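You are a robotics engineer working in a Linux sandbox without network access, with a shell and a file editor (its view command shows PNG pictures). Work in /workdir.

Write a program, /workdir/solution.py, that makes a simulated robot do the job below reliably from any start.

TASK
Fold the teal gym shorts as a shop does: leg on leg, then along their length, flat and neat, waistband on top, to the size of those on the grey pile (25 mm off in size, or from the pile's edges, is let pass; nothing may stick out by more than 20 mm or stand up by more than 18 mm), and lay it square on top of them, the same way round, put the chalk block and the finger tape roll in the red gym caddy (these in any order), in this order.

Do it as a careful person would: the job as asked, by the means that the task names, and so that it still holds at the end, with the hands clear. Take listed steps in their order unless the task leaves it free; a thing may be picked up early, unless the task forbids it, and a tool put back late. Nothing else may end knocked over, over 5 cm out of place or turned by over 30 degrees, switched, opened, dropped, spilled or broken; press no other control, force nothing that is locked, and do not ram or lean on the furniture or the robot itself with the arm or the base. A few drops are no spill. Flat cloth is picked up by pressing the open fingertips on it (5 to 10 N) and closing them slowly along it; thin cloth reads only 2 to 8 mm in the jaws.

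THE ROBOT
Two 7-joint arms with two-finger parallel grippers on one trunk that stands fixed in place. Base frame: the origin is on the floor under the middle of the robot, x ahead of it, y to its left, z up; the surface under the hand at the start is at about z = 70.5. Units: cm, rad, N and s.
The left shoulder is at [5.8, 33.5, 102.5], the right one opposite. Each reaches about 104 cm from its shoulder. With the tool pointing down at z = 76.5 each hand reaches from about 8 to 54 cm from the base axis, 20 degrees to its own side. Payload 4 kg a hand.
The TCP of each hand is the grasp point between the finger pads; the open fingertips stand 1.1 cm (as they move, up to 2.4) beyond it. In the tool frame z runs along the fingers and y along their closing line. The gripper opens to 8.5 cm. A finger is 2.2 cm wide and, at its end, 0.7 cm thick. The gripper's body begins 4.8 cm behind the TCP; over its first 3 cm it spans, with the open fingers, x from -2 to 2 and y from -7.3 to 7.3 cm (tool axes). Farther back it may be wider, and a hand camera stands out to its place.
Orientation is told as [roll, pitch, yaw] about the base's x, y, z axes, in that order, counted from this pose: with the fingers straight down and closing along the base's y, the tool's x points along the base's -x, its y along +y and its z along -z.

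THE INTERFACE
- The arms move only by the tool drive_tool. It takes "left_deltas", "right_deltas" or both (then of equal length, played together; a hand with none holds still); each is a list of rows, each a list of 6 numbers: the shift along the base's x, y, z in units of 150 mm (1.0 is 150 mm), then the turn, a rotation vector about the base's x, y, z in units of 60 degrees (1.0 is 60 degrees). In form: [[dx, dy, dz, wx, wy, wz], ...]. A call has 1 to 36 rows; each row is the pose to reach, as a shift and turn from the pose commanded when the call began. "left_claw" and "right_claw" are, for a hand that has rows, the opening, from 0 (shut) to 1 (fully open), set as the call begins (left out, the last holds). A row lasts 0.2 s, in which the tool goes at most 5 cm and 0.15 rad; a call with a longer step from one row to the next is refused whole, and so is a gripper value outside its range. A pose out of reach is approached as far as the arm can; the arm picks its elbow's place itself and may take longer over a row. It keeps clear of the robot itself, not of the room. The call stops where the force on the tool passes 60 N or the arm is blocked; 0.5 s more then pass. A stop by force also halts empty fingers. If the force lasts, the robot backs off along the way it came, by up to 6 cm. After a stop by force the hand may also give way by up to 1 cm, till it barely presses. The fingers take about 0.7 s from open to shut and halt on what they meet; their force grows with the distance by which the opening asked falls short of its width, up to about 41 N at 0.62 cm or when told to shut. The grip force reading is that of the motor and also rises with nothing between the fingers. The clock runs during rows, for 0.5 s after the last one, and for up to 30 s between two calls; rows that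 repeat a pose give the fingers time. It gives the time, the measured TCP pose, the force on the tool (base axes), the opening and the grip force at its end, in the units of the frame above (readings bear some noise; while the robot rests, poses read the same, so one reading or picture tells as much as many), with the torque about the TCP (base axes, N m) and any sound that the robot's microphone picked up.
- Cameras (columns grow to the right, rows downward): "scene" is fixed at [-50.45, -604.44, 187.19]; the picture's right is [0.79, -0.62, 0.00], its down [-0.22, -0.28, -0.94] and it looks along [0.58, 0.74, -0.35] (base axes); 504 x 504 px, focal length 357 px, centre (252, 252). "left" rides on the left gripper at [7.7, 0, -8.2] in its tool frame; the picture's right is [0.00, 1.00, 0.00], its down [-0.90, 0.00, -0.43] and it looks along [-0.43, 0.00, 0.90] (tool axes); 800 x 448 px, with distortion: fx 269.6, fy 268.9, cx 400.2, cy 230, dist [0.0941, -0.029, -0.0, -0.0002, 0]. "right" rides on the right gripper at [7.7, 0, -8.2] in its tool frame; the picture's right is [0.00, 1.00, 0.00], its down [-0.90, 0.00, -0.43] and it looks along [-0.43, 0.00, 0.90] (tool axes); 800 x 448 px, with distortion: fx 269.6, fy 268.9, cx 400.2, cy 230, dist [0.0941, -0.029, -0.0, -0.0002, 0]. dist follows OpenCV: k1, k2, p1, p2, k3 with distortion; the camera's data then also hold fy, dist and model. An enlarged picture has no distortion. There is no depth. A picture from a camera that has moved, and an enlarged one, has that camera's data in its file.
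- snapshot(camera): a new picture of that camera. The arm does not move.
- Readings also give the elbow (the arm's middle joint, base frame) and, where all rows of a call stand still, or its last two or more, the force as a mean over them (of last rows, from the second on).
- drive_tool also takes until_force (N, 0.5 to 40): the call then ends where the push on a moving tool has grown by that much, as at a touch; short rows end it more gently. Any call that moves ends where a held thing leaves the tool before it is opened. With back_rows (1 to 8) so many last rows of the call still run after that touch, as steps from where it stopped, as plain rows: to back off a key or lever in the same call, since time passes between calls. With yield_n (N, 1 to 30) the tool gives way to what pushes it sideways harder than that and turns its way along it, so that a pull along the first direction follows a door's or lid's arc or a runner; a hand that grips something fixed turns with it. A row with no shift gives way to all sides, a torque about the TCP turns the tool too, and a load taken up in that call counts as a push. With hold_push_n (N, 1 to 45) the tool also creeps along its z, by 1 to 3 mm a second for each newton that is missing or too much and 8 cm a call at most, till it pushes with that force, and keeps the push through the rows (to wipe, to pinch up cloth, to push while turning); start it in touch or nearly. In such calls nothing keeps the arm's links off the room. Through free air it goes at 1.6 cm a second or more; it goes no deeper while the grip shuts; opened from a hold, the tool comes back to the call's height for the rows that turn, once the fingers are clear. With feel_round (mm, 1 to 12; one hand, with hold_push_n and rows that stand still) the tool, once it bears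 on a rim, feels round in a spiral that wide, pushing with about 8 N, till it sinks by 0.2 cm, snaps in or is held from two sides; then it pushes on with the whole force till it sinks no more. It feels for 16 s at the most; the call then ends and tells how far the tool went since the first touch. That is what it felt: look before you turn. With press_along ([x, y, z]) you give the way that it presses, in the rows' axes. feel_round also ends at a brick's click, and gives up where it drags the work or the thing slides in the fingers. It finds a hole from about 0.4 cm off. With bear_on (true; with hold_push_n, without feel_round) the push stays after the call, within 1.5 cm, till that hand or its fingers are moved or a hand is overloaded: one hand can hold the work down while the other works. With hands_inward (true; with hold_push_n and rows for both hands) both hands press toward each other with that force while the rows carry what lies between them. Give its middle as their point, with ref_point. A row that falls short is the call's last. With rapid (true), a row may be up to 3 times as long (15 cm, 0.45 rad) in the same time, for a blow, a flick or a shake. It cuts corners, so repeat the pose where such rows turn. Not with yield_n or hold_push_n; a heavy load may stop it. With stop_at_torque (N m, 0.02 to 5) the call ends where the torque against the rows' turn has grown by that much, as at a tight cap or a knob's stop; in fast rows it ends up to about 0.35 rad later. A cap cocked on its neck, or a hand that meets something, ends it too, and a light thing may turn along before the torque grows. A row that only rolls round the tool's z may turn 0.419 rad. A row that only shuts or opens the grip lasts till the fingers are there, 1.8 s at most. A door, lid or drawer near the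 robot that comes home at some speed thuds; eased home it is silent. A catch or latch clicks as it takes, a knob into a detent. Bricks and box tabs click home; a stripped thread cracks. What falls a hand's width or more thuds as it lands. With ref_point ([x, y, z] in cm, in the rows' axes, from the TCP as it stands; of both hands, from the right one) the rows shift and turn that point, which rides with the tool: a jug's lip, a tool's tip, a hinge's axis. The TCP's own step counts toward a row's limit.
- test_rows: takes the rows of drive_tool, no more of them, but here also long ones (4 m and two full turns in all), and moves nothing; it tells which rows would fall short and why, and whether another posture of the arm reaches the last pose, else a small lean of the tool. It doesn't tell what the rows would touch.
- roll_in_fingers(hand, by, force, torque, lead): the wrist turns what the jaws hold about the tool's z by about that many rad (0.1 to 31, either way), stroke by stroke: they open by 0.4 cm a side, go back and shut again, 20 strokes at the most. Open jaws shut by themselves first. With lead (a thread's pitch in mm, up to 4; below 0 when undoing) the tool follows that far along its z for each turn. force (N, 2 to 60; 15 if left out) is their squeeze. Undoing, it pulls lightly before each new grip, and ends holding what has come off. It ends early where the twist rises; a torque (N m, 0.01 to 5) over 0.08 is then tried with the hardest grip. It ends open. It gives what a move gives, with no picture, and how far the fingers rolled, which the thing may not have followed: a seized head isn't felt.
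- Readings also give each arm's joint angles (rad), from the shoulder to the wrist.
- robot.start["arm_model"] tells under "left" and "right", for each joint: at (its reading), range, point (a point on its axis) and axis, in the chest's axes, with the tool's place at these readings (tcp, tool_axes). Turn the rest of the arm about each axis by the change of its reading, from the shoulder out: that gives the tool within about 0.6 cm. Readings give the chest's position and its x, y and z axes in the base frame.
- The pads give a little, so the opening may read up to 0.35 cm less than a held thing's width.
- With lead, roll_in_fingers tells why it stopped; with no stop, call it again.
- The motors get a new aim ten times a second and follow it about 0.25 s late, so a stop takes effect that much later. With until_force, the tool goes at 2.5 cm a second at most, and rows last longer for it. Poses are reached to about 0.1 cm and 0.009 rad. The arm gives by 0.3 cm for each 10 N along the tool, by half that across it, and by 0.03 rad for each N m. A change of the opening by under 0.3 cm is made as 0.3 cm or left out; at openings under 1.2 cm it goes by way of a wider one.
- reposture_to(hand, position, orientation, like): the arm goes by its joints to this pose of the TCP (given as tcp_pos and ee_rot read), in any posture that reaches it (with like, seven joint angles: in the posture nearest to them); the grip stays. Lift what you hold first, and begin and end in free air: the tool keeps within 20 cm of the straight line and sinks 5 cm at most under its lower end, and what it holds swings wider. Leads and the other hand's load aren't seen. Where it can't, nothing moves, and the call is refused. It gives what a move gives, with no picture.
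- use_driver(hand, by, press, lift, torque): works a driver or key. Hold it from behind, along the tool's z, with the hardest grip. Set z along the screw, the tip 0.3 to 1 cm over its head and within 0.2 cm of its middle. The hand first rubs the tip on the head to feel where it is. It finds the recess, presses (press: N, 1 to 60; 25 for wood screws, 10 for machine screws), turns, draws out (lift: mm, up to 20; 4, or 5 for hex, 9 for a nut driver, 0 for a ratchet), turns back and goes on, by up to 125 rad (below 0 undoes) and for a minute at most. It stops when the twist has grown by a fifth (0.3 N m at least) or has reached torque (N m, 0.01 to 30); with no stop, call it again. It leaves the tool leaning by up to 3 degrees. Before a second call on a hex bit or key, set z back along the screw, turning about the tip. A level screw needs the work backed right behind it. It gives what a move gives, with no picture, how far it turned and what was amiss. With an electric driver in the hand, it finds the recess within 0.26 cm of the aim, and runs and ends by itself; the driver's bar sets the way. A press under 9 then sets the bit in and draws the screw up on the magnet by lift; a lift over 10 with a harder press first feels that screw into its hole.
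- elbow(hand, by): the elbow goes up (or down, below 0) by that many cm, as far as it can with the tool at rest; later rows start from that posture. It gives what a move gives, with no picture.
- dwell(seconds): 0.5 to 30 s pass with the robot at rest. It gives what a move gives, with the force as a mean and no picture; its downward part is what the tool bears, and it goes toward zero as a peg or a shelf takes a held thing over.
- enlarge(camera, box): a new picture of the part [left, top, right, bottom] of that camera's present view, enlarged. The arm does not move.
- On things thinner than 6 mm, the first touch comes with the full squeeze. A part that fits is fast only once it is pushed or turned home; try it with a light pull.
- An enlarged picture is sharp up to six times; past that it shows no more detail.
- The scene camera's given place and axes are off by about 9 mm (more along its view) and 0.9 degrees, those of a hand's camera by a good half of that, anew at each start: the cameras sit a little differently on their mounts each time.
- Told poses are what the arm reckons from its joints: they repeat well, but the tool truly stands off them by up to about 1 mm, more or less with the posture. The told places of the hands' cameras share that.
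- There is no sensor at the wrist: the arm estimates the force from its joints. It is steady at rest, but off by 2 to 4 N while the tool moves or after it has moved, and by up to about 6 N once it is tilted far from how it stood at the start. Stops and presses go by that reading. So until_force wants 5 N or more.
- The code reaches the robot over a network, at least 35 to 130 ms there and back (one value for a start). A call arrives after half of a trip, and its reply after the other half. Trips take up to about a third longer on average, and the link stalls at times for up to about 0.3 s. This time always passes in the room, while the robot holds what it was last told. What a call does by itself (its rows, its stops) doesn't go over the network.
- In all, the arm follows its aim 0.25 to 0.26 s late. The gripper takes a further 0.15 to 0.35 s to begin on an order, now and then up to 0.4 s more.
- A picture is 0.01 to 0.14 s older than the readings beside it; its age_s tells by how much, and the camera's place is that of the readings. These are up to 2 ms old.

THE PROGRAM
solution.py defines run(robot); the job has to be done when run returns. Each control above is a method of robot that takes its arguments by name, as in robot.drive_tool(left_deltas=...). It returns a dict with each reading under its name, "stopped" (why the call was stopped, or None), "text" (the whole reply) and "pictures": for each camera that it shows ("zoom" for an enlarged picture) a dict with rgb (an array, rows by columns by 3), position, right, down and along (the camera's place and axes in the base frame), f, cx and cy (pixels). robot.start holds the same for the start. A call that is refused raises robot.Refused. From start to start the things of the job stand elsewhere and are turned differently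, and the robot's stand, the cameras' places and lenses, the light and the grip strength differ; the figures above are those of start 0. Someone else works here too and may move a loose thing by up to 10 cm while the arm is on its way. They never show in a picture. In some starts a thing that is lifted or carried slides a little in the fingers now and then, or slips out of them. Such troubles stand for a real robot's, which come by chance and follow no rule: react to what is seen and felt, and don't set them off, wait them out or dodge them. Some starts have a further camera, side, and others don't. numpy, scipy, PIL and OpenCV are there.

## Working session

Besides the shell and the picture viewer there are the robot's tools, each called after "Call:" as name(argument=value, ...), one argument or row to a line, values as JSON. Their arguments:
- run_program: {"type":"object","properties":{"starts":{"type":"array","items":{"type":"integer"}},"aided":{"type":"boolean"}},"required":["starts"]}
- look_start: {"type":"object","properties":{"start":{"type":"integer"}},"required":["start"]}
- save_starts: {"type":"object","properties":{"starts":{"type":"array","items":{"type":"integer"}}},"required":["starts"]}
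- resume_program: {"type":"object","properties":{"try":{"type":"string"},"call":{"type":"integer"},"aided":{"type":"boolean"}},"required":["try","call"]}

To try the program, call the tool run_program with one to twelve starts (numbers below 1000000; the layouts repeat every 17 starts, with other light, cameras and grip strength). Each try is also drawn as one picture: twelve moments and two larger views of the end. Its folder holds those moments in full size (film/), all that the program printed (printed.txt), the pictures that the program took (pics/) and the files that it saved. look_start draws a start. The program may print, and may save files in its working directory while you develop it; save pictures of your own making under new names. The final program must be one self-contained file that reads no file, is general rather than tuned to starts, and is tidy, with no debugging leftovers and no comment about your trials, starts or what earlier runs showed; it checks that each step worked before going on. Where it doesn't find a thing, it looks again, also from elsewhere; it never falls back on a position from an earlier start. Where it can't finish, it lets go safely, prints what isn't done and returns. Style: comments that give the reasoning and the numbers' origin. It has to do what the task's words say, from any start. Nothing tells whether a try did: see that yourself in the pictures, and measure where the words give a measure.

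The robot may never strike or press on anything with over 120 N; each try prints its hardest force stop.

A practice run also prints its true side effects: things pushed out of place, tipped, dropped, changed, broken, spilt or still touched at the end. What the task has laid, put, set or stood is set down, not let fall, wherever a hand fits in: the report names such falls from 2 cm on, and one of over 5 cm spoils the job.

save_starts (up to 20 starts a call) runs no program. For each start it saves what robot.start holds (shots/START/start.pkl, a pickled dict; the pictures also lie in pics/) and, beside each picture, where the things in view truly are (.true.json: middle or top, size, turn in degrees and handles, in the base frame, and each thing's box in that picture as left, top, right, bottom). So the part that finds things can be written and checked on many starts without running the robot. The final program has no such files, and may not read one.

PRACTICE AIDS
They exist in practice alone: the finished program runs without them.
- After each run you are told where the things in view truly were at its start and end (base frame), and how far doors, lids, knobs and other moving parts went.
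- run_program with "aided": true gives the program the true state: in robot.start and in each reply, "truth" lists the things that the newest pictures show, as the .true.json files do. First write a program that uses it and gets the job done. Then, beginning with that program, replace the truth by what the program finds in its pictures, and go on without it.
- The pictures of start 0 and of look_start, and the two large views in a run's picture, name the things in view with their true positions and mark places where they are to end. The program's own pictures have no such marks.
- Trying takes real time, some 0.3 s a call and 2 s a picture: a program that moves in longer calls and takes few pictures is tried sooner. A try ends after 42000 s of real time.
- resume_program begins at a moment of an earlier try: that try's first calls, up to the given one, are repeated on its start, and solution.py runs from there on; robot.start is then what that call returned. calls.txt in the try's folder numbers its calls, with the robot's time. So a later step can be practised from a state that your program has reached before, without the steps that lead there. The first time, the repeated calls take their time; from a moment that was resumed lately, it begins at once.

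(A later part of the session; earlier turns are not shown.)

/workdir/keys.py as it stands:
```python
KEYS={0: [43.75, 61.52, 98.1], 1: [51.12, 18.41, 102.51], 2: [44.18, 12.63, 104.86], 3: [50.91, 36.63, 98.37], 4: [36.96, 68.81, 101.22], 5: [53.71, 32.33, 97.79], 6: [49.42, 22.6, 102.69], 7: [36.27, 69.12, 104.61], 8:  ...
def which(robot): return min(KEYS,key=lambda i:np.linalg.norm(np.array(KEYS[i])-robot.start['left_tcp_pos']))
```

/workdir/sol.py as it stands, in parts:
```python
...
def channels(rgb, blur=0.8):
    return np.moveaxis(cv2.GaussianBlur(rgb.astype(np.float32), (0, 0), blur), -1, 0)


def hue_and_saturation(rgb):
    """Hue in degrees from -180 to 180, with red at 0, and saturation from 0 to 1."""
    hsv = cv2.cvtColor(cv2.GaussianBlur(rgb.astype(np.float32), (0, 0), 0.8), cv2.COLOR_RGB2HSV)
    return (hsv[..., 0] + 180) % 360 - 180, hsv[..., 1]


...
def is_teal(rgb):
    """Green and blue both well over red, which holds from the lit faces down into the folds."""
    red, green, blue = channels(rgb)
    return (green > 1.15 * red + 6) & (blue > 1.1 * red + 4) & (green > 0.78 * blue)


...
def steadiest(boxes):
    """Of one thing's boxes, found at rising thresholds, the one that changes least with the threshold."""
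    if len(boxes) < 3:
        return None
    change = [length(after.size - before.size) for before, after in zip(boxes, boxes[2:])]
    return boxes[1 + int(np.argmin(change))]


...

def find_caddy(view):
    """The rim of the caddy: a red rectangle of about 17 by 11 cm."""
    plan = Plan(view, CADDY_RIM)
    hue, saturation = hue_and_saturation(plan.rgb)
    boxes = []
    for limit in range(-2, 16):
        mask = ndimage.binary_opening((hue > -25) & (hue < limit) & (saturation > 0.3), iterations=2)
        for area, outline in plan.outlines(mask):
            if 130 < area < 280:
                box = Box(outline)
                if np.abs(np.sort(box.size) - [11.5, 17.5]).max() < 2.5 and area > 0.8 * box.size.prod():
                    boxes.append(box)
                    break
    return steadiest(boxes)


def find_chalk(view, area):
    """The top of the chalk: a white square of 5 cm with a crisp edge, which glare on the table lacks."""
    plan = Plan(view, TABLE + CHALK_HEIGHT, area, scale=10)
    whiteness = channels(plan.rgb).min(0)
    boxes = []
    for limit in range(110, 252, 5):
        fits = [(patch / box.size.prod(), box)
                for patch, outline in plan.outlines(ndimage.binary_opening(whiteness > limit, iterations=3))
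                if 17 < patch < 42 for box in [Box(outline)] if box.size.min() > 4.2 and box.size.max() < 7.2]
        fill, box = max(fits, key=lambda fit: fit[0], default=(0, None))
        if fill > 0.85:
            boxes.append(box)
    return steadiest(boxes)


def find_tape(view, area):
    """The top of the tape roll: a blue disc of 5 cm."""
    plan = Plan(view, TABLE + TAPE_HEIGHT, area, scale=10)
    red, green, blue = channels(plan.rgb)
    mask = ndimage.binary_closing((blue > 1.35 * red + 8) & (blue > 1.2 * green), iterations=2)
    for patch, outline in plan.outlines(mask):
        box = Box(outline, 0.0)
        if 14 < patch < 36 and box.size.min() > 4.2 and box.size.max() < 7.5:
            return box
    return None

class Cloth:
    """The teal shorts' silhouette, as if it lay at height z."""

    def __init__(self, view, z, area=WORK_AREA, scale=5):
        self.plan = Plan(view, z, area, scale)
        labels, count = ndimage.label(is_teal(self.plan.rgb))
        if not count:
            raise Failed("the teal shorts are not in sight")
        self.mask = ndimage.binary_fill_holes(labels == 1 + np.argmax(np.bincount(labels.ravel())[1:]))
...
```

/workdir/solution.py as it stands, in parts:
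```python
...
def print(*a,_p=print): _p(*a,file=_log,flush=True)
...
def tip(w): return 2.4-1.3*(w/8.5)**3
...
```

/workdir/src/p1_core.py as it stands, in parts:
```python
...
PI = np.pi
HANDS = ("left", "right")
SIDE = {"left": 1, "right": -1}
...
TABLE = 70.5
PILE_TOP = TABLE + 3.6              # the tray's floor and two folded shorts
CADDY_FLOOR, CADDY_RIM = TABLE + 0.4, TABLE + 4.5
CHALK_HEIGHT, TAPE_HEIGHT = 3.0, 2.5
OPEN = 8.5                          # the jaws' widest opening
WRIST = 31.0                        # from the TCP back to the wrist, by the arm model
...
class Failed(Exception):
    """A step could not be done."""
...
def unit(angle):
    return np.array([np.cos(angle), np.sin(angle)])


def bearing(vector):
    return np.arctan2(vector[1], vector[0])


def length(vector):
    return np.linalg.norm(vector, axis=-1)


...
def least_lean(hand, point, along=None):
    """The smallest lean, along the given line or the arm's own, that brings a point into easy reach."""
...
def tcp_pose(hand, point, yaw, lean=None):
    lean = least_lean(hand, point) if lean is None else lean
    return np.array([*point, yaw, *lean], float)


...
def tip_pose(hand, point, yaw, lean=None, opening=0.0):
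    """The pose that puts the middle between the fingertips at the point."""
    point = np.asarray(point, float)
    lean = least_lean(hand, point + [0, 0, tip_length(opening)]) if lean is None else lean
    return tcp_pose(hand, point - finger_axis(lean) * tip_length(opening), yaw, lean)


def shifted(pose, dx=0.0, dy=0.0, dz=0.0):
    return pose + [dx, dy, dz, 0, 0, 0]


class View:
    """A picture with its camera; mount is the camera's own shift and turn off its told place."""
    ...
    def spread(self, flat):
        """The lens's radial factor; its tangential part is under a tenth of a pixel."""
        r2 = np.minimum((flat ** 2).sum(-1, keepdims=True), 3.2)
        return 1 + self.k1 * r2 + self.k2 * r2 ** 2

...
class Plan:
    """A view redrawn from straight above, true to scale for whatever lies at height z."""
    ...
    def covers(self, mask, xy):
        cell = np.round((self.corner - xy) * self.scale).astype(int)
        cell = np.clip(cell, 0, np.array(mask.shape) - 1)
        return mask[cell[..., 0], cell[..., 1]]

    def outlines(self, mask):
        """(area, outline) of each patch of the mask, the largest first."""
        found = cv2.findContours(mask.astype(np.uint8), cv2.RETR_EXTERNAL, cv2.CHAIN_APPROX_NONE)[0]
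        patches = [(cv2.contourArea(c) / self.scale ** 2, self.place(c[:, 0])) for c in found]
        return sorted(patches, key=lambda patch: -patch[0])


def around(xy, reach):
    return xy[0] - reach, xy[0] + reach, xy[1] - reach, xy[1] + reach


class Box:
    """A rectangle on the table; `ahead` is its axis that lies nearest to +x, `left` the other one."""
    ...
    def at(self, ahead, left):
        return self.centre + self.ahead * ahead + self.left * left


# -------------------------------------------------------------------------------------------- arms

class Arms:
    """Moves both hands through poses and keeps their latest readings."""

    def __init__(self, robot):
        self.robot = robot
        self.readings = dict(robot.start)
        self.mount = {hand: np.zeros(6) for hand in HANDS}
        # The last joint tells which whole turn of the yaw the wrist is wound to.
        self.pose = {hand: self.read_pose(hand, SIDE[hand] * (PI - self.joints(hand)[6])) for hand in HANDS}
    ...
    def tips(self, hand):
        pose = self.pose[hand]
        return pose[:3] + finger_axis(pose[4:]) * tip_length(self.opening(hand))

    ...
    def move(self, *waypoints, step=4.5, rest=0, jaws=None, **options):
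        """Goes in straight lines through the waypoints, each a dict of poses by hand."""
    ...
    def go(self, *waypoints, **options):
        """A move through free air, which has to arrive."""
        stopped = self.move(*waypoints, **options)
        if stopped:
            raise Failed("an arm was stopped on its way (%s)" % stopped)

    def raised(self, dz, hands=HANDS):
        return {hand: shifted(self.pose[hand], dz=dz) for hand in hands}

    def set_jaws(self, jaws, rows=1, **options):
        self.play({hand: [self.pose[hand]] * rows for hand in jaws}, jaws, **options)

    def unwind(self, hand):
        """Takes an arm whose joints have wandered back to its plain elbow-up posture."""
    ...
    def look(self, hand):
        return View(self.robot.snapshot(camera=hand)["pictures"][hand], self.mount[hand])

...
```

```bash
cd /workdir && python3 - <<'E'
s=open('src/p1_core.py').read()
s=s.replace('''        return self.centre + self.ahead * ahead + self.left * left
''','''        return self.centre + self.ahead * ahead + self.left * left

    def offset(self, xy):
        """(ahead, left) of a point from the centre."""
        return (xy - self.centre) @ np.array([self.ahead, self.left]).T

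    def top_face(self, size, view):
        """Trims a solid's silhouette to its top: the walls show only on the sides that face the camera."""
        towards = self.offset(view.place[:2])
        excess = np.maximum(self.size - size, 0) * np.sign(towards) * (np.abs(towards) > self.size / 2)
        self.centre = self.at(*(-excess / 2))
        return self
''')
open('src/p1_core.py','w').write(s)
s=open('src/p2_see.py').read()
a=s.index('def find_caddy'); b=s.index('class Cloth')
s=s[:a]+'''def find_caddy(view):
    """The rim of the caddy: a red rectangle, of which a hand may hide a part."""
    plan = Plan(view, CADDY_RIM)
    hue, saturation = hue_and_saturation(plan.rgb)
    boxes = []
    for limit in range(-2, 16):
        mask = ndimage.binary_opening((hue > -25) & (hue < limit) & (saturation > 0.3), iterations=2)
        for area, outline in plan.outlines(mask):
            box = Box(outline)
            size = CADDY_SIZE if box.size[0] < box.size[1] else CADDY_SIZE[::-1]
            if area > 0.5 * box.size.prod() and (box.size > size - 1).all() and (box.size < size + 3.5).all():
                boxes.append(box.top_face(size, view))
                break
    return steadiest(boxes)


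def find_chalk(view, area):
    """The top of the chalk: a white square with a crisp edge, which glare on the table lacks."""
    plan = Plan(view, TABLE + CHALK_HEIGHT, area, scale=10)
    whiteness = channels(plan.rgb).min(0)
    boxes = []
    for limit in range(110, 252, 5):
        for patch, outline in plan.outlines(ndimage.binary_opening(whiteness > limit, iterations=3)):
            box = Box(outline)
            if box.size.min() > 4.2 and box.size.max() < 7.2 and patch > 0.85 * box.size.prod():
                boxes.append(box.top_face(THING_WIDTH, view))
                break
    return steadiest(boxes)


def is_blue(rgb):
    red, green, blue = channels(rgb)
    return (blue > 1.35 * red + 8) & (blue > 1.2 * green)


def find_tape(view, area):
    """The top of the tape roll: a blue disc."""
    plan = Plan(view, TABLE + TAPE_HEIGHT, area, scale=10)
    for patch, outline in plan.outlines(ndimage.binary_closing(is_blue(plan.rgb), iterations=2)):
        box = Box(outline, 0.0)
        if box.size.min() > 4.2 and box.size.max() < 7.5 and patch > 0.6 * box.size.prod():
            return box.top_face(THING_WIDTH, view)
    return None


'''+s[b:]
s+='''
    def span(self, origin, along, reach=40):
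        """How far the silhouette runs along a line through the origin: (from, to), or None if it misses."""
        steps = np.arange(-reach, reach, 0.1)
        steps = steps[self.covers(origin + steps[:, None] * along)]
        return (steps[0], steps[-1]) if len(steps) else None


def hanging_corner(view, tips):
    """The free corner of a waist that hangs from the fingertips: (place, bearing from them), or None.

    The stiff waistband stands out from the hanging cloth like a fin, on the side of the jaws' camera,
    so from above its end is the farthest point of the silhouette there. It hangs a waist's width
    from the fingers, which gives its height.
    """
    z = tips[2] - np.sqrt(WAIST ** 2 - 10 ** 2)
    points = Cloth(view, z, around(tips, 22), scale=8).points - tips[:2]
    points = points[points[:, 1] > 0.5 * np.abs(points[:, 0])]
    if not len(points) or not 5 < length(points).max() < 19:
        return None
    loop = points[length(points) > length(points).max() - 3]
    box = Box(loop, bearing(loop.mean(0)))
    end = box.at(box.size[0] / 2 - 0.5, 0)
    return np.array([*(tips[:2] + end), tips[2] - np.sqrt(WAIST ** 2 - end @ end)]), bearing(end)


class Spread:
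    """Measures of the shorts where they lie open, with the waist away from the robot."""

    def __init__(self, cloth):
        self.cloth = cloth
        # The sides flare by about 15 degrees, so the waist's corners stand out most along these diagonals.
        self.corners = {hand: cloth.outline[np.argmax(cloth.outline @ [1, 0.75 * SIDE[hand]])] for hand in HANDS}
        across = self.corners["left"] - self.corners["right"]
        self.width = length(across)
        self.turn = bearing(across) - PI / 2
        self.ahead, self.left = unit(self.turn), unit(self.turn + PI / 2)
        middle = self.corners["right"] + across / 2
        self.waist = middle + self.ahead * (cloth.span(middle, self.ahead) or (0, 0))[1]
        self.length = -((cloth.outline - self.waist) @ self.ahead).min()

    def inseams(self):
        """(place, gap) where one pinch takes the inner edges of both legs, well below the crotch."""
        for below in np.arange(LEG_PINCH, 24, -0.5):
            origin = self.waist - self.ahead * below
            middle = origin + self.left * np.mean(self.cloth.span(origin, self.left) or 0)
            line = middle + np.arange(-9, 9, 0.1)[:, None] * self.left
            bare = line[~self.cloth.covers(line)]
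            if len(bare) <= 35:
                return (bare.mean(0) if len(bare) else middle), len(bare) * 0.1
        return None


class Halved:
    """Measures of the shorts where they lie leg on leg, with the fold on the left."""

    def __init__(self, cloth):
        self.cloth = cloth
        rows = cloth.outline[:, 0].max() - np.arange(4, 30)
        edge = [(cloth.span(np.array([x, cloth.centre[1]]), unit(PI / 2)) or (0, 0))[1] for x in rows]
        slope, y0 = np.polyfit(rows, cloth.centre[1] + np.array(edge), 1)
        self.box = Box(cloth.outline, np.arctan(slope))
        self.turn, self.ahead, self.left = self.box.turn, self.box.ahead, self.box.left
        on_fold = np.array([rows[0], y0 + slope * rows[0]])
        self.origin = on_fold + self.ahead * np.percentile((cloth.outline - on_fold) @ self.ahead, 98)

    def at(self, below, inward):
        """The point so far below the waist's edge and so far in from the fold."""
        return self.origin - self.ahead * below - self.left * inward
'''
open('src/p2_see.py','w').write(s)
s=open('src/p1_core.py').read()
s=s.replace('''CHALK_HEIGHT, TAPE_HEIGHT = 3.0, 2.5
''','''CADDY_SIZE = np.array([11.0, 17.0])
CHALK_HEIGHT, TAPE_HEIGHT = 3.0, 2.5
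THING_WIDTH = 5.0                   # of the chalk and of the tape roll
WAIST = 35.3                        # the waistband laid flat, from the fingertips on
LEG_PINCH = 34.0                    # below the waist: the crotch is at 28, the hems at 46
SLACK = 0.8
FOLD_PINCH = 8.5
FOLD_LINE = 26.3
FOLD_SKEW = 0.6
NOSE = 2.4
IRON = 0
''')
open('src/p1_core.py','w').write(s)
E
cat > src/p3_job.py <<'E'


# ----------------------------------------------------------------------------------------- the job

class Job:
    def __init__(self, robot):
        self.robot = robot
        self.arms = Arms(robot)
        self.pile = self.caddy = None
        self.lane = None            # y of the middle of the free strip of table

    # -- looking

    def over(self, hand, xy, z, yaw):
        """The pose at height z whose camera, 7.7 cm beside the fingers, is straight above xy."""
        return tcp_pose(hand, [*(np.asarray(xy) + 7.7 * unit(yaw)), z], yaw)

    def search(self, hand, find, xy, z, yaw, name):
        """Looks from above xy, then from places around it, which also shifts the glare on the table."""
        for dx, dy, dz in ((0, 0, 0), (-5, -8, 4), (-5, 8, 4), (3, -3, 0), (-10, 0, 6)):
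            pose = self.over(hand, np.add(xy, (dx, dy)), min(z + dz, 120), yaw)
            if length(pose - self.arms.pose[hand]) > 0.5:
                self.arms.go({hand: pose}, rest=1)
            found = find(self.arms.look(hand))
            if found is not None:
                return found
        raise Failed("the %s could not be found" % name)

    def survey(self):
        """Finds how the hand cameras sit on their mounts, then the pile, the caddy and the free strip."""
        arms = self.arms
        views = {hand: [View(self.robot.start["pictures"][hand], arms.mount[hand])] for hand in HANDS}
        # Three heights and three turns tell a camera's tilt from its shift.
        for left, right in ((([48, 38, 105], 1.5 * PI), ([46, -14, 105], -PI)),
                            (([52, 30, 112], PI), ([50, -22, 112], -PI / 2)),
                            (([48, 28, 118], PI / 2), ([44, -12, 119], 0))):
            arms.go({"left": tcp_pose("left", *left), "right": tcp_pose("right", *right)},
                    rest=1, jaws={hand: OPEN for hand in HANDS})
            for hand in HANDS:
                arms.unwind(hand)
                views[hand].append(arms.look(hand))
        for hand in HANDS:
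            arms.mount[hand] = camera_mount(views[hand])
        self.pile = self.search("left", find_pile, (48, 20.3), 118, PI / 2, "grey pile")
        self.caddy = self.search("left", find_caddy, (48, 20.3), 118, PI / 2, "red caddy")
        # The open shorts are up to 54 cm wide and have to clear the tray (35 cm) and the caddy.
        self.lane = min(self.pile.centre[1] - 17.5, self.caddy.centre[1] - 8.5) - 30

    def view_lane(self):
        """The shorts as they lie in the free strip, seen by the right hand with the left one aside."""
        arms = self.arms
        # This lean sets the camera upright, so that it takes in the whole strip.
        eye = tcp_pose("right", [52, self.lane - 6, 119], -PI / 2, (0, 0.3))
        aside = self.over("left", [max(self.pile.centre[0], 44), self.pile.centre[1] + 8], 110,
                          np.clip(arms.pose["left"][3], PI, 1.5 * PI))
        arms.go(arms.raised(7), {"left": aside, "right": eye}, rest=1)
        arms.set_jaws({hand: OPEN for hand in HANDS})
        for hand in HANDS:
            arms.unwind(hand)
        return Cloth(arms.look("right"), TABLE + 1.5)

    # -- handling cloth

    def pinch(self, spots, z=TABLE):
        """Presses the open fingertips on the cloth and shuts them; spots: hand -> (xy, yaw, opening, lean)."""
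        arms = self.arms
        down = {hand: tip_pose(hand, [*xy, z + 1.0], yaw, lean, opening)
                for hand, (xy, yaw, opening, lean) in spots.items()}
        jaws = {hand: spot[2] for hand, spot in spots.items()}
        arms.go({hand: shifted(pose, dz=7) for hand, pose in down.items()}, jaws=jaws)
        arms.move(down)
        press = dict(hold_push_n=8, press_along=[0, 0, -1])
        arms.set_jaws(jaws, rows=5, **press)
        arms.set_jaws({hand: 0 for hand in spots}, rows=2, **press)
        self.check_hold(spots)

    def check_hold(self, hands, least=0.1):
        for hand in hands:
            if self.arms.opening(hand) < least:
                raise Failed("the %s hand does not hold the shorts" % hand)

    def draw_taut(self, most):
        """Moves the hands apart until the cloth pulls back. Returns the span between the fingertips."""
        arms = self.arms
        apart = arms.tips("left") - arms.tips("right")
        apart *= most / 2 / length(apart)
        pulled = arms.move({hand: shifted(arms.pose[hand], *(SIDE[hand] * apart)) for hand in HANDS},
                           step=0.5, until_force=6)
        self.check_hold(HANDS)
        return length(arms.tips("left") - arms.tips("right")), bool(pulled)

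    # -- the shorts

    def lift_by_corner(self):
        """The right hand takes the sharpest corner that lies toward the robot, and lets the shorts hang."""
        arms = self.arms
        heap = self.search("right", lambda view: Cloth(view, TABLE + 4) if is_teal(view.rgb).sum() > 1500 else None,
                           (36.3, -12), 119, 0, "teal shorts")
        spot = heap.centre - [9, 3]
        for _ in range(4):
            # From close above, corners on the table show true; look until the corner has stayed put.
            arms.go({"right": self.over("right", spot - [3, 0], 95, 0)}, rest=1)
            heap = Cloth(arms.look("right"), TABLE + 1.5, scale=8)
            corners = [tip + 1.4 * inward for _, tip, inward in heap.corners()
                       if tip[0] < heap.centre[0] - 4 and inward[0] > 0.3]
            seen, spot = spot, corners[0] if corners and not heap.cut_off else heap.centre - [9, 3]
            if corners and length(spot - seen) < 1:
                break
        else:
            raise Failed("no corner of the shorts lies free")
        self.pinch({"right": (spot, 0, 4.5, None)})
        # A leg stays behind on the table. The detour drags it out from under the waist's free corner.
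        top = tcp_pose("right", [42, min(self.lane + 2, -3), 121], -PI / 2, (0, 0))
        ready = tcp_pose("left", [50, top[1] + 34, 100], PI / 2, (0, -1.0))
        arms.go(arms.raised(14, ["right"]),
                {"right": tcp_pose("right", [spot[0] + 2, spot[1] - 3, 108], -0.5, (0, 0))},
                {"right": shifted(top, dy=-18), "left": shifted(ready, dz=8)})
        arms.go({"right": top, "left": ready}, step=2.5, rest=2)
        self.check_hold(["right"])

    def take_second_corner(self):
        arms = self.arms
        for attempt in range(4):
            before = None
            for _ in range(6):
                found = hanging_corner(arms.look("right"), arms.tips("right"))
                if found and before and length(found[0] - before[0]) < 0.5:
                    break
                before = found
                arms.set_jaws({"left": OPEN})
            if not found:
                raise Failed("the waist's second corner does not hang free")
            corner, azimuth = found
            azimuth = np.clip(azimuth, 0.95, 1.75)      # the ways by which the left arm can come in
            outward = np.array([*unit(azimuth), 0])
            grasp = tip_pose("left", corner - 2.8 * outward + [0, 0, 0.6 + 0.5 * attempt], azimuth,
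                             -1.1 * outward[:2])
            clear = shifted(grasp, *(10 * outward + [0, 0, 3]))
            arms.go({"left": clear}, {"left": grasp}, step=3)
            arms.set_jaws({"left": 0})
            if arms.opening("left") >= 0.1:
                return
            arms.set_jaws({"left": OPEN})
            arms.go({"left": shifted(clear, *(10 * outward))}, step=3)
            self.check_hold(["right"])
        raise Failed("the waist's second corner could not be taken")

    def lay_open(self):
        """Stretches the waist between the hands and draws the shorts out on the table, hems first."""
        arms = self.arms

        def waist_at(x, z, span):
            poses = {}
            for hand in HANDS:
                point = np.array([x, self.lane + SIDE[hand] * span / 2, z])
                inward = [0, -0.2 * SIDE[hand]]
                lean = least_lean(hand, point + [0, 0, 2.4]) * [1, 0.5 if hand == "left" else 1] + inward
                poses[hand] = tip_pose(hand, point, SIDE[hand] * PI / 2, lean)
            return poses

        arms.go(waist_at(36, 120, 29))
        span, pulled = self.draw_taut(9)
        if not pulled or span < WAIST - 5:
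            raise Failed("the hands do not hold the two corners of the waist")
        # The hems, 46 cm from the waist, must land on the table, whose edge is just before the tray.
        far = np.clip(self.pile.centre[0] + 28.5, 74, 77.5)
        arms.go(waist_at(far - 48, 118, span - SLACK), waist_at(far - 24, 95, span - SLACK),
                waist_at(far - 3, 75, span - 0.8), waist_at(far, TABLE + 1.5, span - 0.8), step=3.5)
        arms.set_jaws({hand: 4 for hand in HANDS})

    def leg_on_leg(self, spread):
        """Lifts the shorts by their middle line, so that the legs fall together, and lays them over."""
        arms = self.arms
        inseams, gap = spread.inseams()
        waist = spread.waist - 3 * spread.ahead
        arms.go({"left": tcp_pose("left", [inseams[0], inseams[1] + 8, 92], PI),
                 "right": tcp_pose("right", [waist[0] - 6, waist[1] - 6, 92], -0.1, (0.2, 0))})
        self.pinch({"left": (inseams, PI + spread.turn, min(gap + 5.5, OPEN), None),
                    "right": (waist, min(spread.turn, 0.15), 5.5, least_lean("right", [*waist, 73], spread.ahead))})
        far, fold = waist[0], self.lane + 15

        def middle_at(y, z, span):
            return {"left": tip_pose("left", [far - span, y, z], PI), "right": tip_pose("right", [far, y, z], 0)}

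        span = length(waist - inseams)
        arms.go(arms.raised(10), middle_at(fold - 20, 101, span), middle_at(fold - 30, 100, span), step=3.5)
        span = self.draw_taut(6)[0] - 0.5
        arms.go(middle_at(fold - 30, 96, span), middle_at(fold - 3, 73.5, span),
                middle_at(fold, TABLE + 1.3, span), step=3)
        arms.set_jaws({hand: 3.5 for hand in HANDS})

    def fold_onto_pile(self, halved):
        """Lifts the shorts across their length, so that they fall in two, and lays them on the pile."""
        arms = self.arms
        self.pile = pile = self.search("left", find_pile, [max(self.pile.centre[0], 44), self.pile.centre[1] + 8],
                                       110, 1.5 * PI, "grey pile")
        outer = -halved.cloth.span(halved.at(FOLD_LINE, 0), halved.left)[0]
        grips = {"left": (FOLD_LINE - FOLD_SKEW, 2.5), "right": (FOLD_LINE + FOLD_SKEW, outer - 3)}
        yaws = {"left": 1.5 * PI, "right": -PI / 2}
        arms.go({hand: tcp_pose(hand, [*halved.at(*grips[hand]) + [0, 5 * SIDE[hand]], 92], yaws[hand])
                 for hand in HANDS})
        self.pinch({hand: (halved.at(*grips[hand]), yaws[hand] + halved.turn, FOLD_PINCH, (0, -0.22 * SIDE[hand]))
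                    for hand in HANDS})

        def fold_at(ahead, height):
            """The hands so far ahead of their last place and so high over the pile."""
            poses = {}
            for hand, (below, inward) in grips.items():
                xy = pile.at(pile.size[0] / 2 - below + NOSE + ahead, pile.size[1] / 2 - 0.5 - inward)
                point = np.array([*xy, PILE_TOP + height])
                if height < 10:
                    lean = -0.42 * SIDE[hand] * pile.left       # near the trunk the wrists need room
                else:
                    lean = 0.25 * pile.ahead if hand == "left" else None
                poses[hand] = tip_pose(hand, point, yaws[hand] + pile.turn, lean)
            return poses

        hanging = FOLD_LINE - NOSE
        arms.go(arms.raised(15), arms.raised(31), fold_at(hanging, hanging + 4), step=3.5, rest=2)
        self.check_hold(HANDS)
        arms.go(fold_at(hanging, hanging - 1), fold_at(2.5, 3), fold_at(0, 1.6), step=2.5)
        arms.set_jaws({hand: 3.5 for hand in HANDS})
        if IRON:
            arms.go(fold_at(-IRON, 2.0), step=1.5)

    def view_pile(self):
        arms = self.arms
        watch = self.watch_pose()
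        eye = self.over("left", [max(self.pile.centre[0], 40), self.pile.centre[1] + 7], 110, 1.5 * PI)
        arms.go(arms.raised(8), {"left": eye, "right": watch}, rest=1)
        arms.set_jaws({hand: OPEN for hand in HANDS})
        packet = Cloth(arms.look("left"), PILE_TOP + 1.5, around(self.pile.centre, 35), scale=8)
        return Box(packet.outline, self.pile.turn)

    def fold_shorts(self):
        self.lift_by_corner()
        self.take_second_corner()
        self.lay_open()
        self.leg_on_leg(Spread(self.view_lane()))
        self.fold_onto_pile(Halved(self.view_lane()))
        self.view_pile()

    # -- the chalk and the tape

    def watch_pose(self):
        """From here the right camera sees the caddy and the things beside it, past the left hand."""
        return tcp_pose("right", [self.caddy.centre[0] - 12, self.caddy.centre[1] - 24, 106], -0.1)

    def see_caddy(self):
        self.caddy = find_caddy(self.arms.look("right")) or self.caddy
        return self.caddy

    def in_caddy(self, thing):
        return (np.abs(self.caddy.offset(thing.centre)) < self.caddy.size / 2 - 1.5).all()

    def find_thing(self, name, find):
        """The thing, seen from straight above, where its sides do not show."""
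        arms = self.arms
        area = around(self.caddy.centre + [0, 15], 40)
        thing = self.search("left", lambda view: find(view, area), self.caddy.centre + [-4, 2], 104, PI / 2, name)
        return self.search("left", lambda view: find(view, area), thing.centre, 90, PI / 2, name)

    def pick(self, thing, find, height):
        """Takes the thing by its sides and lifts it clear of the caddy's rim. Returns whether it is held."""
        arms = self.arms
        yaw = PI / 2 + thing.turn
        lean = least_lean("left", [*thing.centre, TABLE + 3])
        # The fingertips go 0.7 cm short of the table, so that the pads take most of the height.
        grasp = tip_pose("left", [*thing.centre, TABLE + 0.7], yaw, lean, THING_WIDTH)
        arms.go({"left": shifted(grasp, dz=height + 4)}, jaws={"left": THING_WIDTH + 2.6}, rest=1)
        still = find(arms.look("left"), around(thing.centre, 8))
        if still is None or length(still.centre - thing.centre) > 1.0:
            return False
        arms.go({"left": shifted(grasp, dz=height - 0.3)})
        if arms.move({"left": grasp}, step=0.5, until_force=8):
            arms.go(arms.raised(6, ["left"]))
            return False
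        arms.set_jaws({"left": THING_WIDTH - 0.4})
        arms.go({"left": shifted(grasp, dz=CADDY_RIM - TABLE + 1.5)}, step=2.5)
        return True

    def stow(self, name, find, height, slot):
        """Sets the thing down in one half of the caddy; slot is -1 for its right half, 1 for the left."""
        arms = self.arms
        for _ in range(5):
            arms.go({"right": self.watch_pose()}, jaws={"right": OPEN})
            self.see_caddy()
            thing = self.find_thing(name, find)
            if self.in_caddy(thing):
                return
            if not self.pick(thing, find, height):
                continue
            lean = arms.pose["left"][4:]
            for _ in range(3):
                caddy = self.see_caddy()
                # The caddy is 16.2 cm long inside: 3.9 leaves 1.7 cm to the wall and 2.8 between the things.
                place = tip_pose("left", [*caddy.at(0, 3.9 * slot), CADDY_FLOOR + 0.7], PI / 2 + caddy.turn,
                                 lean, THING_WIDTH)
                if length((place - arms.pose["left"])[:2]) < 0.8:
                    break
                arms.go({"left": shifted(place, dz=CADDY_RIM - CADDY_FLOOR + 1.5)}, step=2.5)
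            arms.go({"left": shifted(place, dz=1.5)}, step=1.5)
            arms.move({"left": shifted(place, dz=-0.5)}, step=0.5, until_force=6)
            arms.set_jaws({"left": THING_WIDTH + 1.0})
            arms.go(arms.raised(9, ["left"]), step=2.5)
            arms.set_jaws({"left": OPEN})
        raise Failed("the %s could not be put in the caddy" % name)


def run(robot):
    job = Job(robot)
    job.survey()
    job.fold_shorts()
    job.stow("chalk block", find_chalk, CHALK_HEIGHT, -1)
    job.stow("tape roll", find_tape, TAPE_HEIGHT, 1)
E
cat > src/dev.py <<'E'


# ================================================================= development hooks
import time, sys, traceback
np.set_printoptions(suppress=True, precision=2, linewidth=200)
_log = open('log.txt', 'w')
def log(*a): print(*a, file=_log, flush=True)
_known = {}
_calls = [0]
class Spy:
    def __init__(s, robot): s._r = robot; s.start = robot.start; s.Refused = robot.Refused; s.take(robot.start)
    def take(s, rep):
        t = rep.get('truth') or []
        for x in (t['things'] if isinstance(t, dict) else t):
            if x['name'] == 'folded gym shorts' and x['centre'][2] < 72.5: continue
            _known[x['name']] = x
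    def __getattr__(s, name):
        def call(**k):
            rep = getattr(s._r, name)(**k); s.take(rep); _calls[0] += 1
            f = sys._getframe(1); who = []
            while f:
                if isinstance(f.f_locals.get('self'), Job) or f.f_code.co_name.startswith('dev_'): who.append('%s:%d' % (f.f_code.co_name, f.f_lineno))
                f = f.f_back
            txt = '%3d %s %s' % (_calls[0], name[:5] + ('-' + k['camera'][0] if 'camera' in k else ''), '<'.join(who[:2]))
            if name in ('drive_tool', 'reposture_to', 'dwell'):
                txt += ' t=%.0f' % rep['clock']
                for h in HANDS:
                    if h + '_deltas' in k or k.get('hand') == h:
                        txt += ' %s%s w%.2f g%.0f F%s q%s' % (h[0].upper(), np.round(rep[h + '_tcp_pos'], 1), rep[h + '_grip_width'], rep[h + '_finger_force'], np.round(rep[h + '_contact_force']).astype(int), np.round(rep[h + '_joint angles'], 1))
                if rep['stopped']: txt += ' STOP ' + rep['stopped'][:70]
                for line in rep['text'].split('\n'):
                    if 'short' in line and 'shorts' not in line or 'sound' in line or 'heard' in line: txt += ' !! ' + line[:150]
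            log(' '.join(txt.split()))
            return rep
        return call
def teal_truth():
    t = _known.get('teal gym shorts')
    return t and ' '.join(str(t[k]).replace(' ', '') for k in ('own_corners', 'neck', 'lies_open', 'top_z', 'corners'))
def show(x):
    if isinstance(x, Box): return 'Box(%s %s %.1f)' % (x.centre, x.size, np.degrees(x.turn))
    if isinstance(x, Cloth): return 'Cloth(%s area %.0f cut %s)' % (x.centre, x.area, x.cut_off)
    return str(x)
def traced(owner, name):
    inner = owner[name] if isinstance(owner, dict) else getattr(owner, name)
    def outer(*a, **k):
        r = inner(*a, **k); log('  >>', name, show(r)); return r
    if isinstance(owner, dict): owner[name] = outer
    else: setattr(owner, name, outer)
for _n in ('find_pile', 'find_caddy', 'find_chalk', 'find_tape', 'hanging_corner'): traced(globals(), _n)
for _n in ('draw_taut', 'view_lane', 'view_pile'): traced(Job, _n)
traced(Spread, 'inseams')
def staged(name):
    inner = getattr(Job, name)
    def outer(*a, **k):
        try: return inner(*a, **k)
        finally: log('==', name, teal_truth())
    setattr(Job, name, outer)
for _n in ('lift_by_corner', 'take_second_corner', 'lay_open', 'leg_on_leg', 'fold_onto_pile', 'view_lane', 'view_pile'): staged(_n)
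_mount = camera_mount
def camera_mount(views):
    m = _mount(views); log('  >> mount', ' '.join('%.4f' % v for v in m)); return m
_run = run
def run(robot):
    t0 = time.time()
    try: (dev_main if 'dev_main' in globals() else _run)(Spy(robot))
    except Exception: log(traceback.format_exc()); print(traceback.format_exc()[-300:])
    log('real %.0f' % (time.time() - t0))
E
cat > mk.sh <<'E'
#!/bin/bash
# mk.sh            : final solution.py ; mk.sh dev [exp.py] : with hooks
cd /workdir; cat src/p1_core.py src/p2_see.py src/p3_job.py > sol.py
if [ -z "$1" ]; then cp sol.py solution.py; else shift; cat sol.py src/dev.py keys.py "$@" > solution.py; fi
python3 -m py_compile solution.py
E
cat > x1.py <<'E'
def dev_main(robot):
    job=Job(robot); arms=job.arms
    job.survey()
    P=_known['folded gym shorts']; log('PILE err',job.pile.centre-P['centre'][:2],job.pile.size,np.degrees(job.pile.turn)-90-P['yaw'],'lane',job.lane)
    class Stop(Exception): pass
    def dev_pinch(spots,z=0):
        log('A err',spots['right'][0]-_known['teal gym shorts']['own_corners'][3][:2]); raise Stop
    job.pinch=dev_pinch
    try: job.lift_by_corner()
    except Stop: pass
    arms.go({'right':tcp_pose('right',[50,job.lane-10,105],-PI/2),'left':tcp_pose('left',[50,job.lane+20,105],PI)})
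    job.view_lane()
    job.pile=job.search("left", find_pile, [max(job.pile.centre[0], 44), job.pile.centre[1] + 8],110, 1.5 * PI, "grey pile")
    log('PILE err',job.pile.centre-P['centre'][:2],job.pile.size,np.degrees(job.pile.turn)-90-P['yaw'])
    job.stow("chalk block", find_chalk, CHALK_HEIGHT, -1)
    job.stow("tape roll", find_tape, TAPE_HEIGHT, 1)
    log('END',[(n,_known[n].get('centre',_known[n].get('top')),_known[n]['yaw']) for n in ('chalk block','finger tape roll','red gym caddy')])
E
./mk.sh dev x1.py && wc -l sol.py
```

```text
855 sol.py
```

Call:
run_program(
  starts=[0,3],
  aided=true,
)

```text
start 0: the program ran to its end; ended at 97 s after 74 calls; force stops 0; side effects: none; picture: runs/010_start0/film.png
truly, at the start (base frame, cm): teal gym shorts middle [55.5, -17.3, 74.0], its own corners (two of the hem, then the upper outer ends) [[60.4, -18.4, 70.6], [59.9, -6.6, 70.6], [48.8, -5.4, 71.0], [46.5, -20.2, 70.7]], the middle of its top edge [53.4, -9.6, 70.6], 18% lying open; chalk block middle [73.6, 32.1, 72.0], turned -81.0 degrees; red gym caddy top [73.2, 16.5, 70.9], turned -90.0 degrees; finger tape roll middle [73.0, 43.3, 71.7], turned -83.0 degrees; folded gym shorts middle [49.6, 31.5, 73.3], turned -88.0 degrees; folded gym shorts middle [48.8, 31.3, 71.7], turned -91.0 degrees; linen tray middle [49.9, 32.1, 71.1], turned -90.0 degrees
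truly, at the end (base frame, cm): teal gym shorts middle [55.5, -17.3, 74.0], its own corners (two of the hem, then the upper outer ends) [[60.4, -18.4, 70.6], [59.9, -6.6, 70.6], [48.8, -5.4, 71.0], [46.5, -20.2, 70.7]], the middle of its top edge [53.4, -9.6, 70.6], 18% lying open; chalk block middle [72.9, 12.5, 72.4], turned -90.0 degrees; red gym caddy top [73.2, 16.5, 70.9], turned -90.0 degrees; finger tape roll middle [73.0, 20.4, 72.1], turned -83.0 degrees; gym caddy middle [73.2, 16.5, 72.7], turned -90.0 degrees; folded gym shorts middle [49.6, 31.5, 73.3], turned -88.0 degrees; folded gym shorts middle [48.8, 31.3, 71.7], turned -91.0 degrees; linen tray middle [49.9, 32.1, 71.1], turned -90.0 degrees
truly, parts that move: coffee mill drawer slides from 0 (shut) to 75 (open) mm: 0 at the start, 0 to 0 on the way, 0 at the end

start 3: the program ran to its end; ended at 78 s after 62 calls; force stops 0; side effects: gym tape was dropped, not set down; finger tape roll was let fall 6 cm into its place; picture: runs/010_start3/film.png
truly, at the start (base frame, cm): teal gym shorts middle [45.5, 2.7, 74.0], its own corners (two of the hem, then the upper outer ends) [[50.4, 1.6, 70.6], [49.9, 13.4, 70.6], [38.8, 14.6, 71.0], [36.5, -0.2, 70.7]], the middle of its top edge [43.4, 10.4, 70.6], 18% lying open; chalk block middle [64.7, 52.0, 72.0], turned -122.0 degrees; red gym caddy top [63.2, 36.5, 70.9], turned -90.0 degrees; finger tape roll middle [61.6, 62.8, 71.7], turned -107.0 degrees; gym caddy middle [63.2, 36.5, 72.7], turned -90.0 degrees; folded gym shorts middle [37.8, 47.5, 73.3], turned -90.0 degrees; folded gym shorts middle [37.0, 47.4, 71.7], turned -93.0 degrees; linen tray middle [38.2, 48.0, 71.1], turned -92.0 degrees
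truly, at the end (base frame, cm): teal gym shorts middle [45.5, 2.7, 74.0], its own corners (two of the hem, then the upper outer ends) [[50.4, 1.6, 70.6], [49.9, 13.4, 70.6], [38.8, 14.6, 71.0], [36.5, -0.2, 70.7]], the middle of its top edge [43.4, 10.4, 70.6], 18% lying open; chalk block middle [62.9, 32.6, 72.4], turned -89.0 degrees; red gym caddy top [63.2, 36.5, 70.9], turned -90.0 degrees; finger tape roll middle [64.1, 48.4, 71.7], turned -93.0 degrees; gym caddy middle [63.2, 36.5, 72.7], turned -90.0 degrees; linen tray middle [38.2, 48.0, 71.1], turned -92.0 degrees; folded gym shorts middle [37.0, 47.4, 71.7], turned -93.0 degrees; folded gym shorts middle [37.8, 47.5, 73.3], turned -90.0 degrees
truly, parts that move: coffee mill crank turns from 0 (shut) to 360 (open) degrees: 0 at the start, 0 to 0 on the way, 0 at the end; coffee mill drawer slides from 0 (shut) to 75 (open) mm: 0 at the start, 0 to 0 on the way, 0 at the end
^^^^^^^^^^^^^^^^^^^^^^^^^^^^^^^^^^^^^^^^^^
  File "solution.py", line 272, in go
    raise Failed("an arm was stopped on its way (%s)" % stopped)
<run_path>.Failed: an arm was stopped on its way (stopped in row 8 (left hand): the held thing left the tool; the commanded pose is now the measured one)
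```

```bash
cd /workdir && cat runs/010_start3/log.txt | cut -c1-260; cat runs/010_start3/printed.txt | tail -5; grep -E "err|mount|real" runs/010_start0/log.txt
```

```text
1 drive survey:577<dev_main:927 t=5 L[ 48. 38. 105.] w8.53 g0 F[ 1 -2 -1] q[ 0.3 0.3 0.5 1.5 -0.2 1.4 -1.3] R[ 46. -14. 105.] w8.53 g0 F[-1 -1 0] q[ 0.9 0.4 0.6 1.5 -0.2 1.4 -0.2]
2 snaps-l survey:581<dev_main:927
3 snaps-r survey:581<dev_main:927
4 drive survey:577<dev_main:927 t=9 L[ 52. 30. 112.] w8.53 g0 F[1 0 0] q[ 0.2 0.4 0.2 1.2 -0.1 1.6 -0. ] R[ 50. -22.1 112. ] w8.53 g0 F[ 0 -1 0] q[ 0.5 0.3 0.3 1.2 -0.1 1.6 1.4]
5 snaps-l survey:581<dev_main:927
6 snaps-r survey:581<dev_main:927
7 drive survey:577<dev_main:927 t=12 L[ 48. 28. 118.1] w8.53 g0 F[ 1 0 -1] q[ 0.1 0.3 -0.1 1.1 0. 1.8 1.4] R[ 44. -12. 119.] w8.53 g0 F[ 0 -2 -2] q[ 0.5 0.3 0. 1. -0. 1.8 2.6]
8 snaps-l survey:581<dev_main:927
9 snaps-r survey:581<dev_main:927
  >> mount -0.1474 -0.1935 -0.1921 -0.0021 0.0009 -0.0073
  >> mount -0.3068 -0.3260 -0.6475 0.0113 0.0033 -0.0050
10 snaps-l search:564<survey:584
  >> find_pile Box([37.98 47.7 ] [28.15 30.94] -0.8)
11 snaps-l search:564<survey:585
  >> find_caddy Box([63.1 36.9] [11.6 17.8] 0.0)
PILE err [0.18 0.2 ] [28.15 30.94] -0.784820556640625 lane -1.5999984741210866
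12 snaps-r search:564<lift_by_corner:637
13 drive lift_by_corner:642<dev_main:933 t=16 R[40.8 0.7 95. ] w8.53 g0 F[ 1 -1 0] q[ 0.7 0.5 -0. 1.5 0. 1.1 2.4]
14 snaps-r lift_by_corner:643<dev_main:933
15 drive lift_by_corner:642<dev_main:933 t=17 R[41.6 -0.6 95. ] w8.53 g0 F[ 0 0 -2] q[ 0.7 0.5 -0. 1.5 0. 1.1 2.4]
16 snaps-r lift_by_corner:643<dev_main:933
A err [ 0.37 -0.41]
== lift_by_corner [[50.4,1.6,70.6],[49.9,13.4,70.6],[38.8,14.6,71.0],[36.5,-0.2,70.7]] [43.4,10.4,70.6] 0.18 82.7 [[50.4,14.8,70.7],[37.6,14.6,70.9],[41.5,-8.8,70.6],[54.5,-4.2,74.8]]
17 drive dev_main:935 t=20 L[ 50. 18.4 104.9] w8.53 g0 F[ 0 0 -1] q[ 0.4 0.4 0.2 1.4 -0.1 1.4 -0.3] R[ 50. -11.5 105. ] w8.53 g0 F[ 0 1 -1] q[ 0.7 0.4 0.3 1.3 -0.1 1.4 1.2]
18 drive view_lane:596<dev_main:936 t=24 L[ 36.3 55.8 110. ] w8.53 g0 F[ 1 -3 -1] q[-0.3 0.2 0.5 1.5 -0.1 1.5 0.7] R[ 52. -7.6 119. ] w8.53 g0 F[ 1 -2 -2] q[ 0.5 0.5 0.3 0.9 -0.4 1.8 1.3]
19 drive view_lane:597<dev_main:936 t=24 L[ 36.3 55.7 110.1] w8.53 g0 F[ 1 -2 0] q[-0.3 0.2 0.5 1.5 -0.1 1.5 0.7] R[ 52. -7.6 119. ] w8.53 g0 F[ 1 -2 -2] q[ 0.5 0.5 0.3 0.9 -0.4 1.8 1.3]
20 snaps-r view_lane:600<dev_main:936
  >> view_lane Cloth([45.63  4.45] area 393 cut False)
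== view_lane [[50.4,1.6,70.6],[49.9,13.4,70.6],[38.8,14.6,71.0],[36.5,-0.2,70.7]] [43.4,10.4,70.6] 0.18 82.7 [[50.4,14.8,70.7],[37.6,14.6,70.9],[41.5,-8.8,70.6],[54.5,-4.2,74.8]]
21 drive search:563<dev_main:937 t=28 L[ 44. 48. 109.9] w8.53 g0 F[ 0 1 -1] q[ 0.1 0.2 0.6 1.4 -0.1 1.5 -1. ]
22 snaps-l search:564<dev_main:937
  >> find_pile Box([37.82 48.22] [27.82 30.65] -1.5)
PILE err [0.02 0.72] [27.82 30.65] -1.54815673828125
23 drive stow:826<dev_main:939 t=31 R[ 51.1 13. 106. ] w8.53 g0 F[ 1 -1 -1] q[ 0.8 0.7 0.1 0.8 -0.1 1.5 2.3]
24 snaps-r see_caddy:790<stow:827
  >> find_caddy Box([62.9 36.9] [12.  18.8] 0.0)
25 drive search:563<find_thing:800 t=37 L[ 58.9 46.6 104. ] w8.53 g0 F[0 0 0] q[-0.3 0.6 -0.1 1.1 0. 1.5 1.8]
26 snaps-l search:564<find_thing:800
  >> find_chalk Box([64.56 52.01] [4.95 5.04] -31.3)
27 drive search:563<find_thing:801 t=39 L[64.6 59.8 90. ] w8.53 g0 F[1 0 0] q[-0.4 0.9 -0. 0.9 0. 1.3 2. ]
28 snaps-l search:564<find_thing:801
  >> find_chalk Box([64.7  51.93] [5.03 5.02] -31.4)
29 drive pick:810<stow:831 t=41 L[64.7 51.8 80.3] w7.63 g0 F[1 1 0] q[-0.4 1. -0.2 1.1 0.1 1.1 2.3]
30 snaps-l pick:811<stow:831
  >> find_chalk Box([64.6  51.91] [4.85 4.92] -32.0)
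31 drive pick:814<stow:831 t=42 L[64.6 52. 76.1] w7.63 g0 F[0 0 0] q[-0.4 1. -0.1 1.2 0.1 1. 2.4]
32 drive pick:815<stow:831 t=44 L[64.7 51.9 73.4] w7.63 g0 F[2 0 0] q[-0.4 1.1 -0.1 1.2 0.1 0.9 2.3]
33 drive pick:818<stow:831 t=46 L[64.7 52. 73.3] w4.99 g17 F[1 1 0] q[-0.4 1.1 -0.1 1.2 0.1 0.9 2.3]
34 drive pick:819<stow:831 t=47 L[64.8 51.9 79.4] w4.99 g17 F[ 1 1 -2] q[-0.4 1. -0.1 1.1 0.1 1. 2.4]
35 snaps-r see_caddy:790<stow:835
  >> find_caddy Box([62.9 36.5] [12.  18.2] 0.0)
36 drive stow:841<dev_main:939 t=49 L[62.8 32.7 79.3] w4.99 g17 F[0 1 0] q[ 0. 0.9 0. 1.4 -0. 0.9 1.6]
37 snaps-r see_caddy:790<stow:835
  >> find_caddy Box([62.81 36.57] [12.07 18.5 ] 1.0)
38 drive stow:842<dev_main:939 t=51 L[62.9 32.6 75.2] w4.99 g17 F[ 2 -1 0] q[ 0. 0.9 0. 1.4 -0. 0.8 1.6]
39 drive stow:843<dev_main:939 t=52 L[62.9 32.6 73.7] w4.99 g18 F[ 1 -1 0] q[ 0. 1. 0. 1.4 -0. 0.8 1.6] STOP stopped in row 4 (left hand): the force on the tool changed by as much
40 drive stow:844<dev_main:939 t=54 L[62.9 32.6 73.7] w6.03 g0 F[ 1 -1 0] q[ 0. 1. 0. 1.4 -0. 0.8 1.6]
41 drive stow:845<dev_main:939 t=55 L[62.9 32.7 82.7] w6.03 g0 F[ 1 -1 -1] q[0. 0.8 0. 1.3 0. 1. 1.5]
42 drive stow:846<dev_main:939 t=56 L[62.9 32.7 82.7] w8.53 g0 F[ 2 -1 -1] q[0. 0.8 0. 1.3 0. 1. 1.5]
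43 drive stow:826<dev_main:939 t=57 R[ 50.8 12.4 106. ] w8.53 g0 F[ 1 0 -1] q[ 0.8 0.7 0.1 0.8 -0.1 1.5 2.3]
44 snaps-r see_caddy:790<stow:827
  >> find_caddy Box([62.9 36.3] [12. 18.] 0.0)
45 drive search:563<find_thing:800 t=59 L[ 58.9 46. 104. ] w8.53 g0 F[ 1 -1 0] q[-0.2 0.6 0. 1.1 -0. 1.5 1.8]
46 snaps-l search:564<find_thing:800
  >> find_chalk Box([63.1 32.6] [5.1 5.2] 0.0)
47 drive search:563<find_thing:801 t=61 L[63.1 40.3 89.9] w8.53 g0 F[ 0 0 -1] q[-0.1 0.8 -0. 1.2 0. 1.2 1.7]
48 snaps-l search:564<find_thing:801
  >> find_chalk Box([62.95 32.65] [5.1 5.1] 0.0)
49 drive stow:826<dev_main:940 t=62 R[ 50.9 12.3 106. ] w8.53 g0 F[ 0 0 -1] q[ 0.8 0.7 0.1 0.7 -0.1 1.5 2.3]
50 snaps-r see_caddy:790<stow:827
  >> find_caddy Box([63.1 36.7] [12.2 18.6] 0.0)
51 drive search:563<find_thing:800 t=64 L[ 59.1 46.4 104.1] w8.53 g0 F[1 0 0] q[-0.2 0.6 0. 1.1 -0. 1.5 1.8]
52 snaps-l search:564<find_thing:800
  >> find_tape Box([61.5 62.7] [4.8 5.8] 0.0)
53 drive search:563<find_thing:801 t=67 L[61.6 70.5 90. ] w8.53 g0 F[ 2 -1 -1] q[-0.6 1. 0. 0.7 -0. 1.4 2.2]
54 snaps-l search:564<find_thing:801
  >> find_tape Box([61.65 62.75] [4.9 4.9] 0.0)
55 drive pick:810<stow:831 t=68 L[61.6 62.7 79.8] w7.60 g0 F[ 1 -1 0] q[-0.5 1. 0. 1.1 -0. 1.1 2.1]
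56 snaps-l pick:811<stow:831
  >> find_tape Box([61.6  62.75] [4.9 5.6] 0.0)
57 drive pick:814<stow:831 t=70 L[61.7 62.9 75.6] w7.63 g0 F[1 0 0] q[-0.5 1.1 0. 1.1 -0. 1. 2.1]
58 drive pick:815<stow:831 t=72 L[61.6 62.7 73.3] w7.63 g0 F[ 1 -1 0] q[-0.5 1.1 0. 1.1 -0. 1. 2.1]
59 drive pick:818<stow:831 t=74 L[61.6 62.7 73.3] w4.99 g17 F[ 1 -1 1] q[-0.5 1.1 0. 1.1 -0. 1. 2.1]
60 drive pick:819<stow:831 t=75 L[61.6 62.8 79.2] w4.99 g17 F[ 2 0 -1] q[-0.5 1. 0. 1.1 -0. 1.1 2.1]
61 snaps-r see_caddy:790<stow:835
  >> find_caddy Box([62.9 36.5] [12.  18.2] 0.0)
62 drive stow:841<dev_main:940 t=78 L[62.7 44.6 79.3] w4.61 g0 F[ 1 -1 0] q[-0.2 0.9 0. 1.3 -0. 0.9 1.8] STOP stopped in row 8 (left hand): the held thing left the tool; the comman
Traceback (most recent call last):
  File "solution.py", line 920, in run
    try: (dev_main if 'dev_main' in globals() else _run)(Spy(robot))
         ~~~~~~~~~~~~~~~~~~~~~~~~~~~~~~~~~~~~~~~~~~~~~~~^^^^^^^^^^^^
  File "solution.py", line 940, in dev_main
    job.stow("tape roll", find_tape, TAPE_HEIGHT, 1)
    ~~~~~~~~^^^^^^^^^^^^^^^^^^^^^^^^^^^^^^^^^^^^^^^^
  File "solution.py", line 841, in stow
    arms.go({"left": shifted(place, dz=CADDY_RIM - CADDY_FLOOR + 1.5)}, step=2.5)
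    ~~~~~~~^^^^^^^^^^^^^^^^^^^^^^^^^^^^^^^^^^^^^^^^^^^^^^^^^^^^^^^^^^^^^^^^^^^^^^
  File "solution.py", line 272, in go
    raise Failed("an arm was stopped on its way (%s)" % stopped)
<run_path>.Failed: an arm was stopped on its way (stopped in row 8 (left hand): the held thing left the tool; the commanded pose is now the measured one)

real 249
^^^^^^^^^^^^^^^^^^^^^^^^^^^^^^^^^^^^^^^^^^
  File "solution.py", line 272, in go
    raise Failed("an arm was stopped on its way (%s)" % stopped)
<run_path>.Failed: an arm was stopped on its way (stopped in row 8 (left hand): the held thing left the tool; the commanded pose is now the measured one)

  >> mount -0.5860 0.3127 -0.6470 -0.0016 -0.0021 -0.0007
  >> mount -0.0561 -0.0750 0.6993 -0.0040 0.0083 0.0087
PILE err [0.  0.6] [27.6 30.6] -2.0 lane -22.200000047683712
A err [ 0.36 -0.36]
PILE err [-0.2  0.8] [27.2 30.2] -2.0
real 326
```

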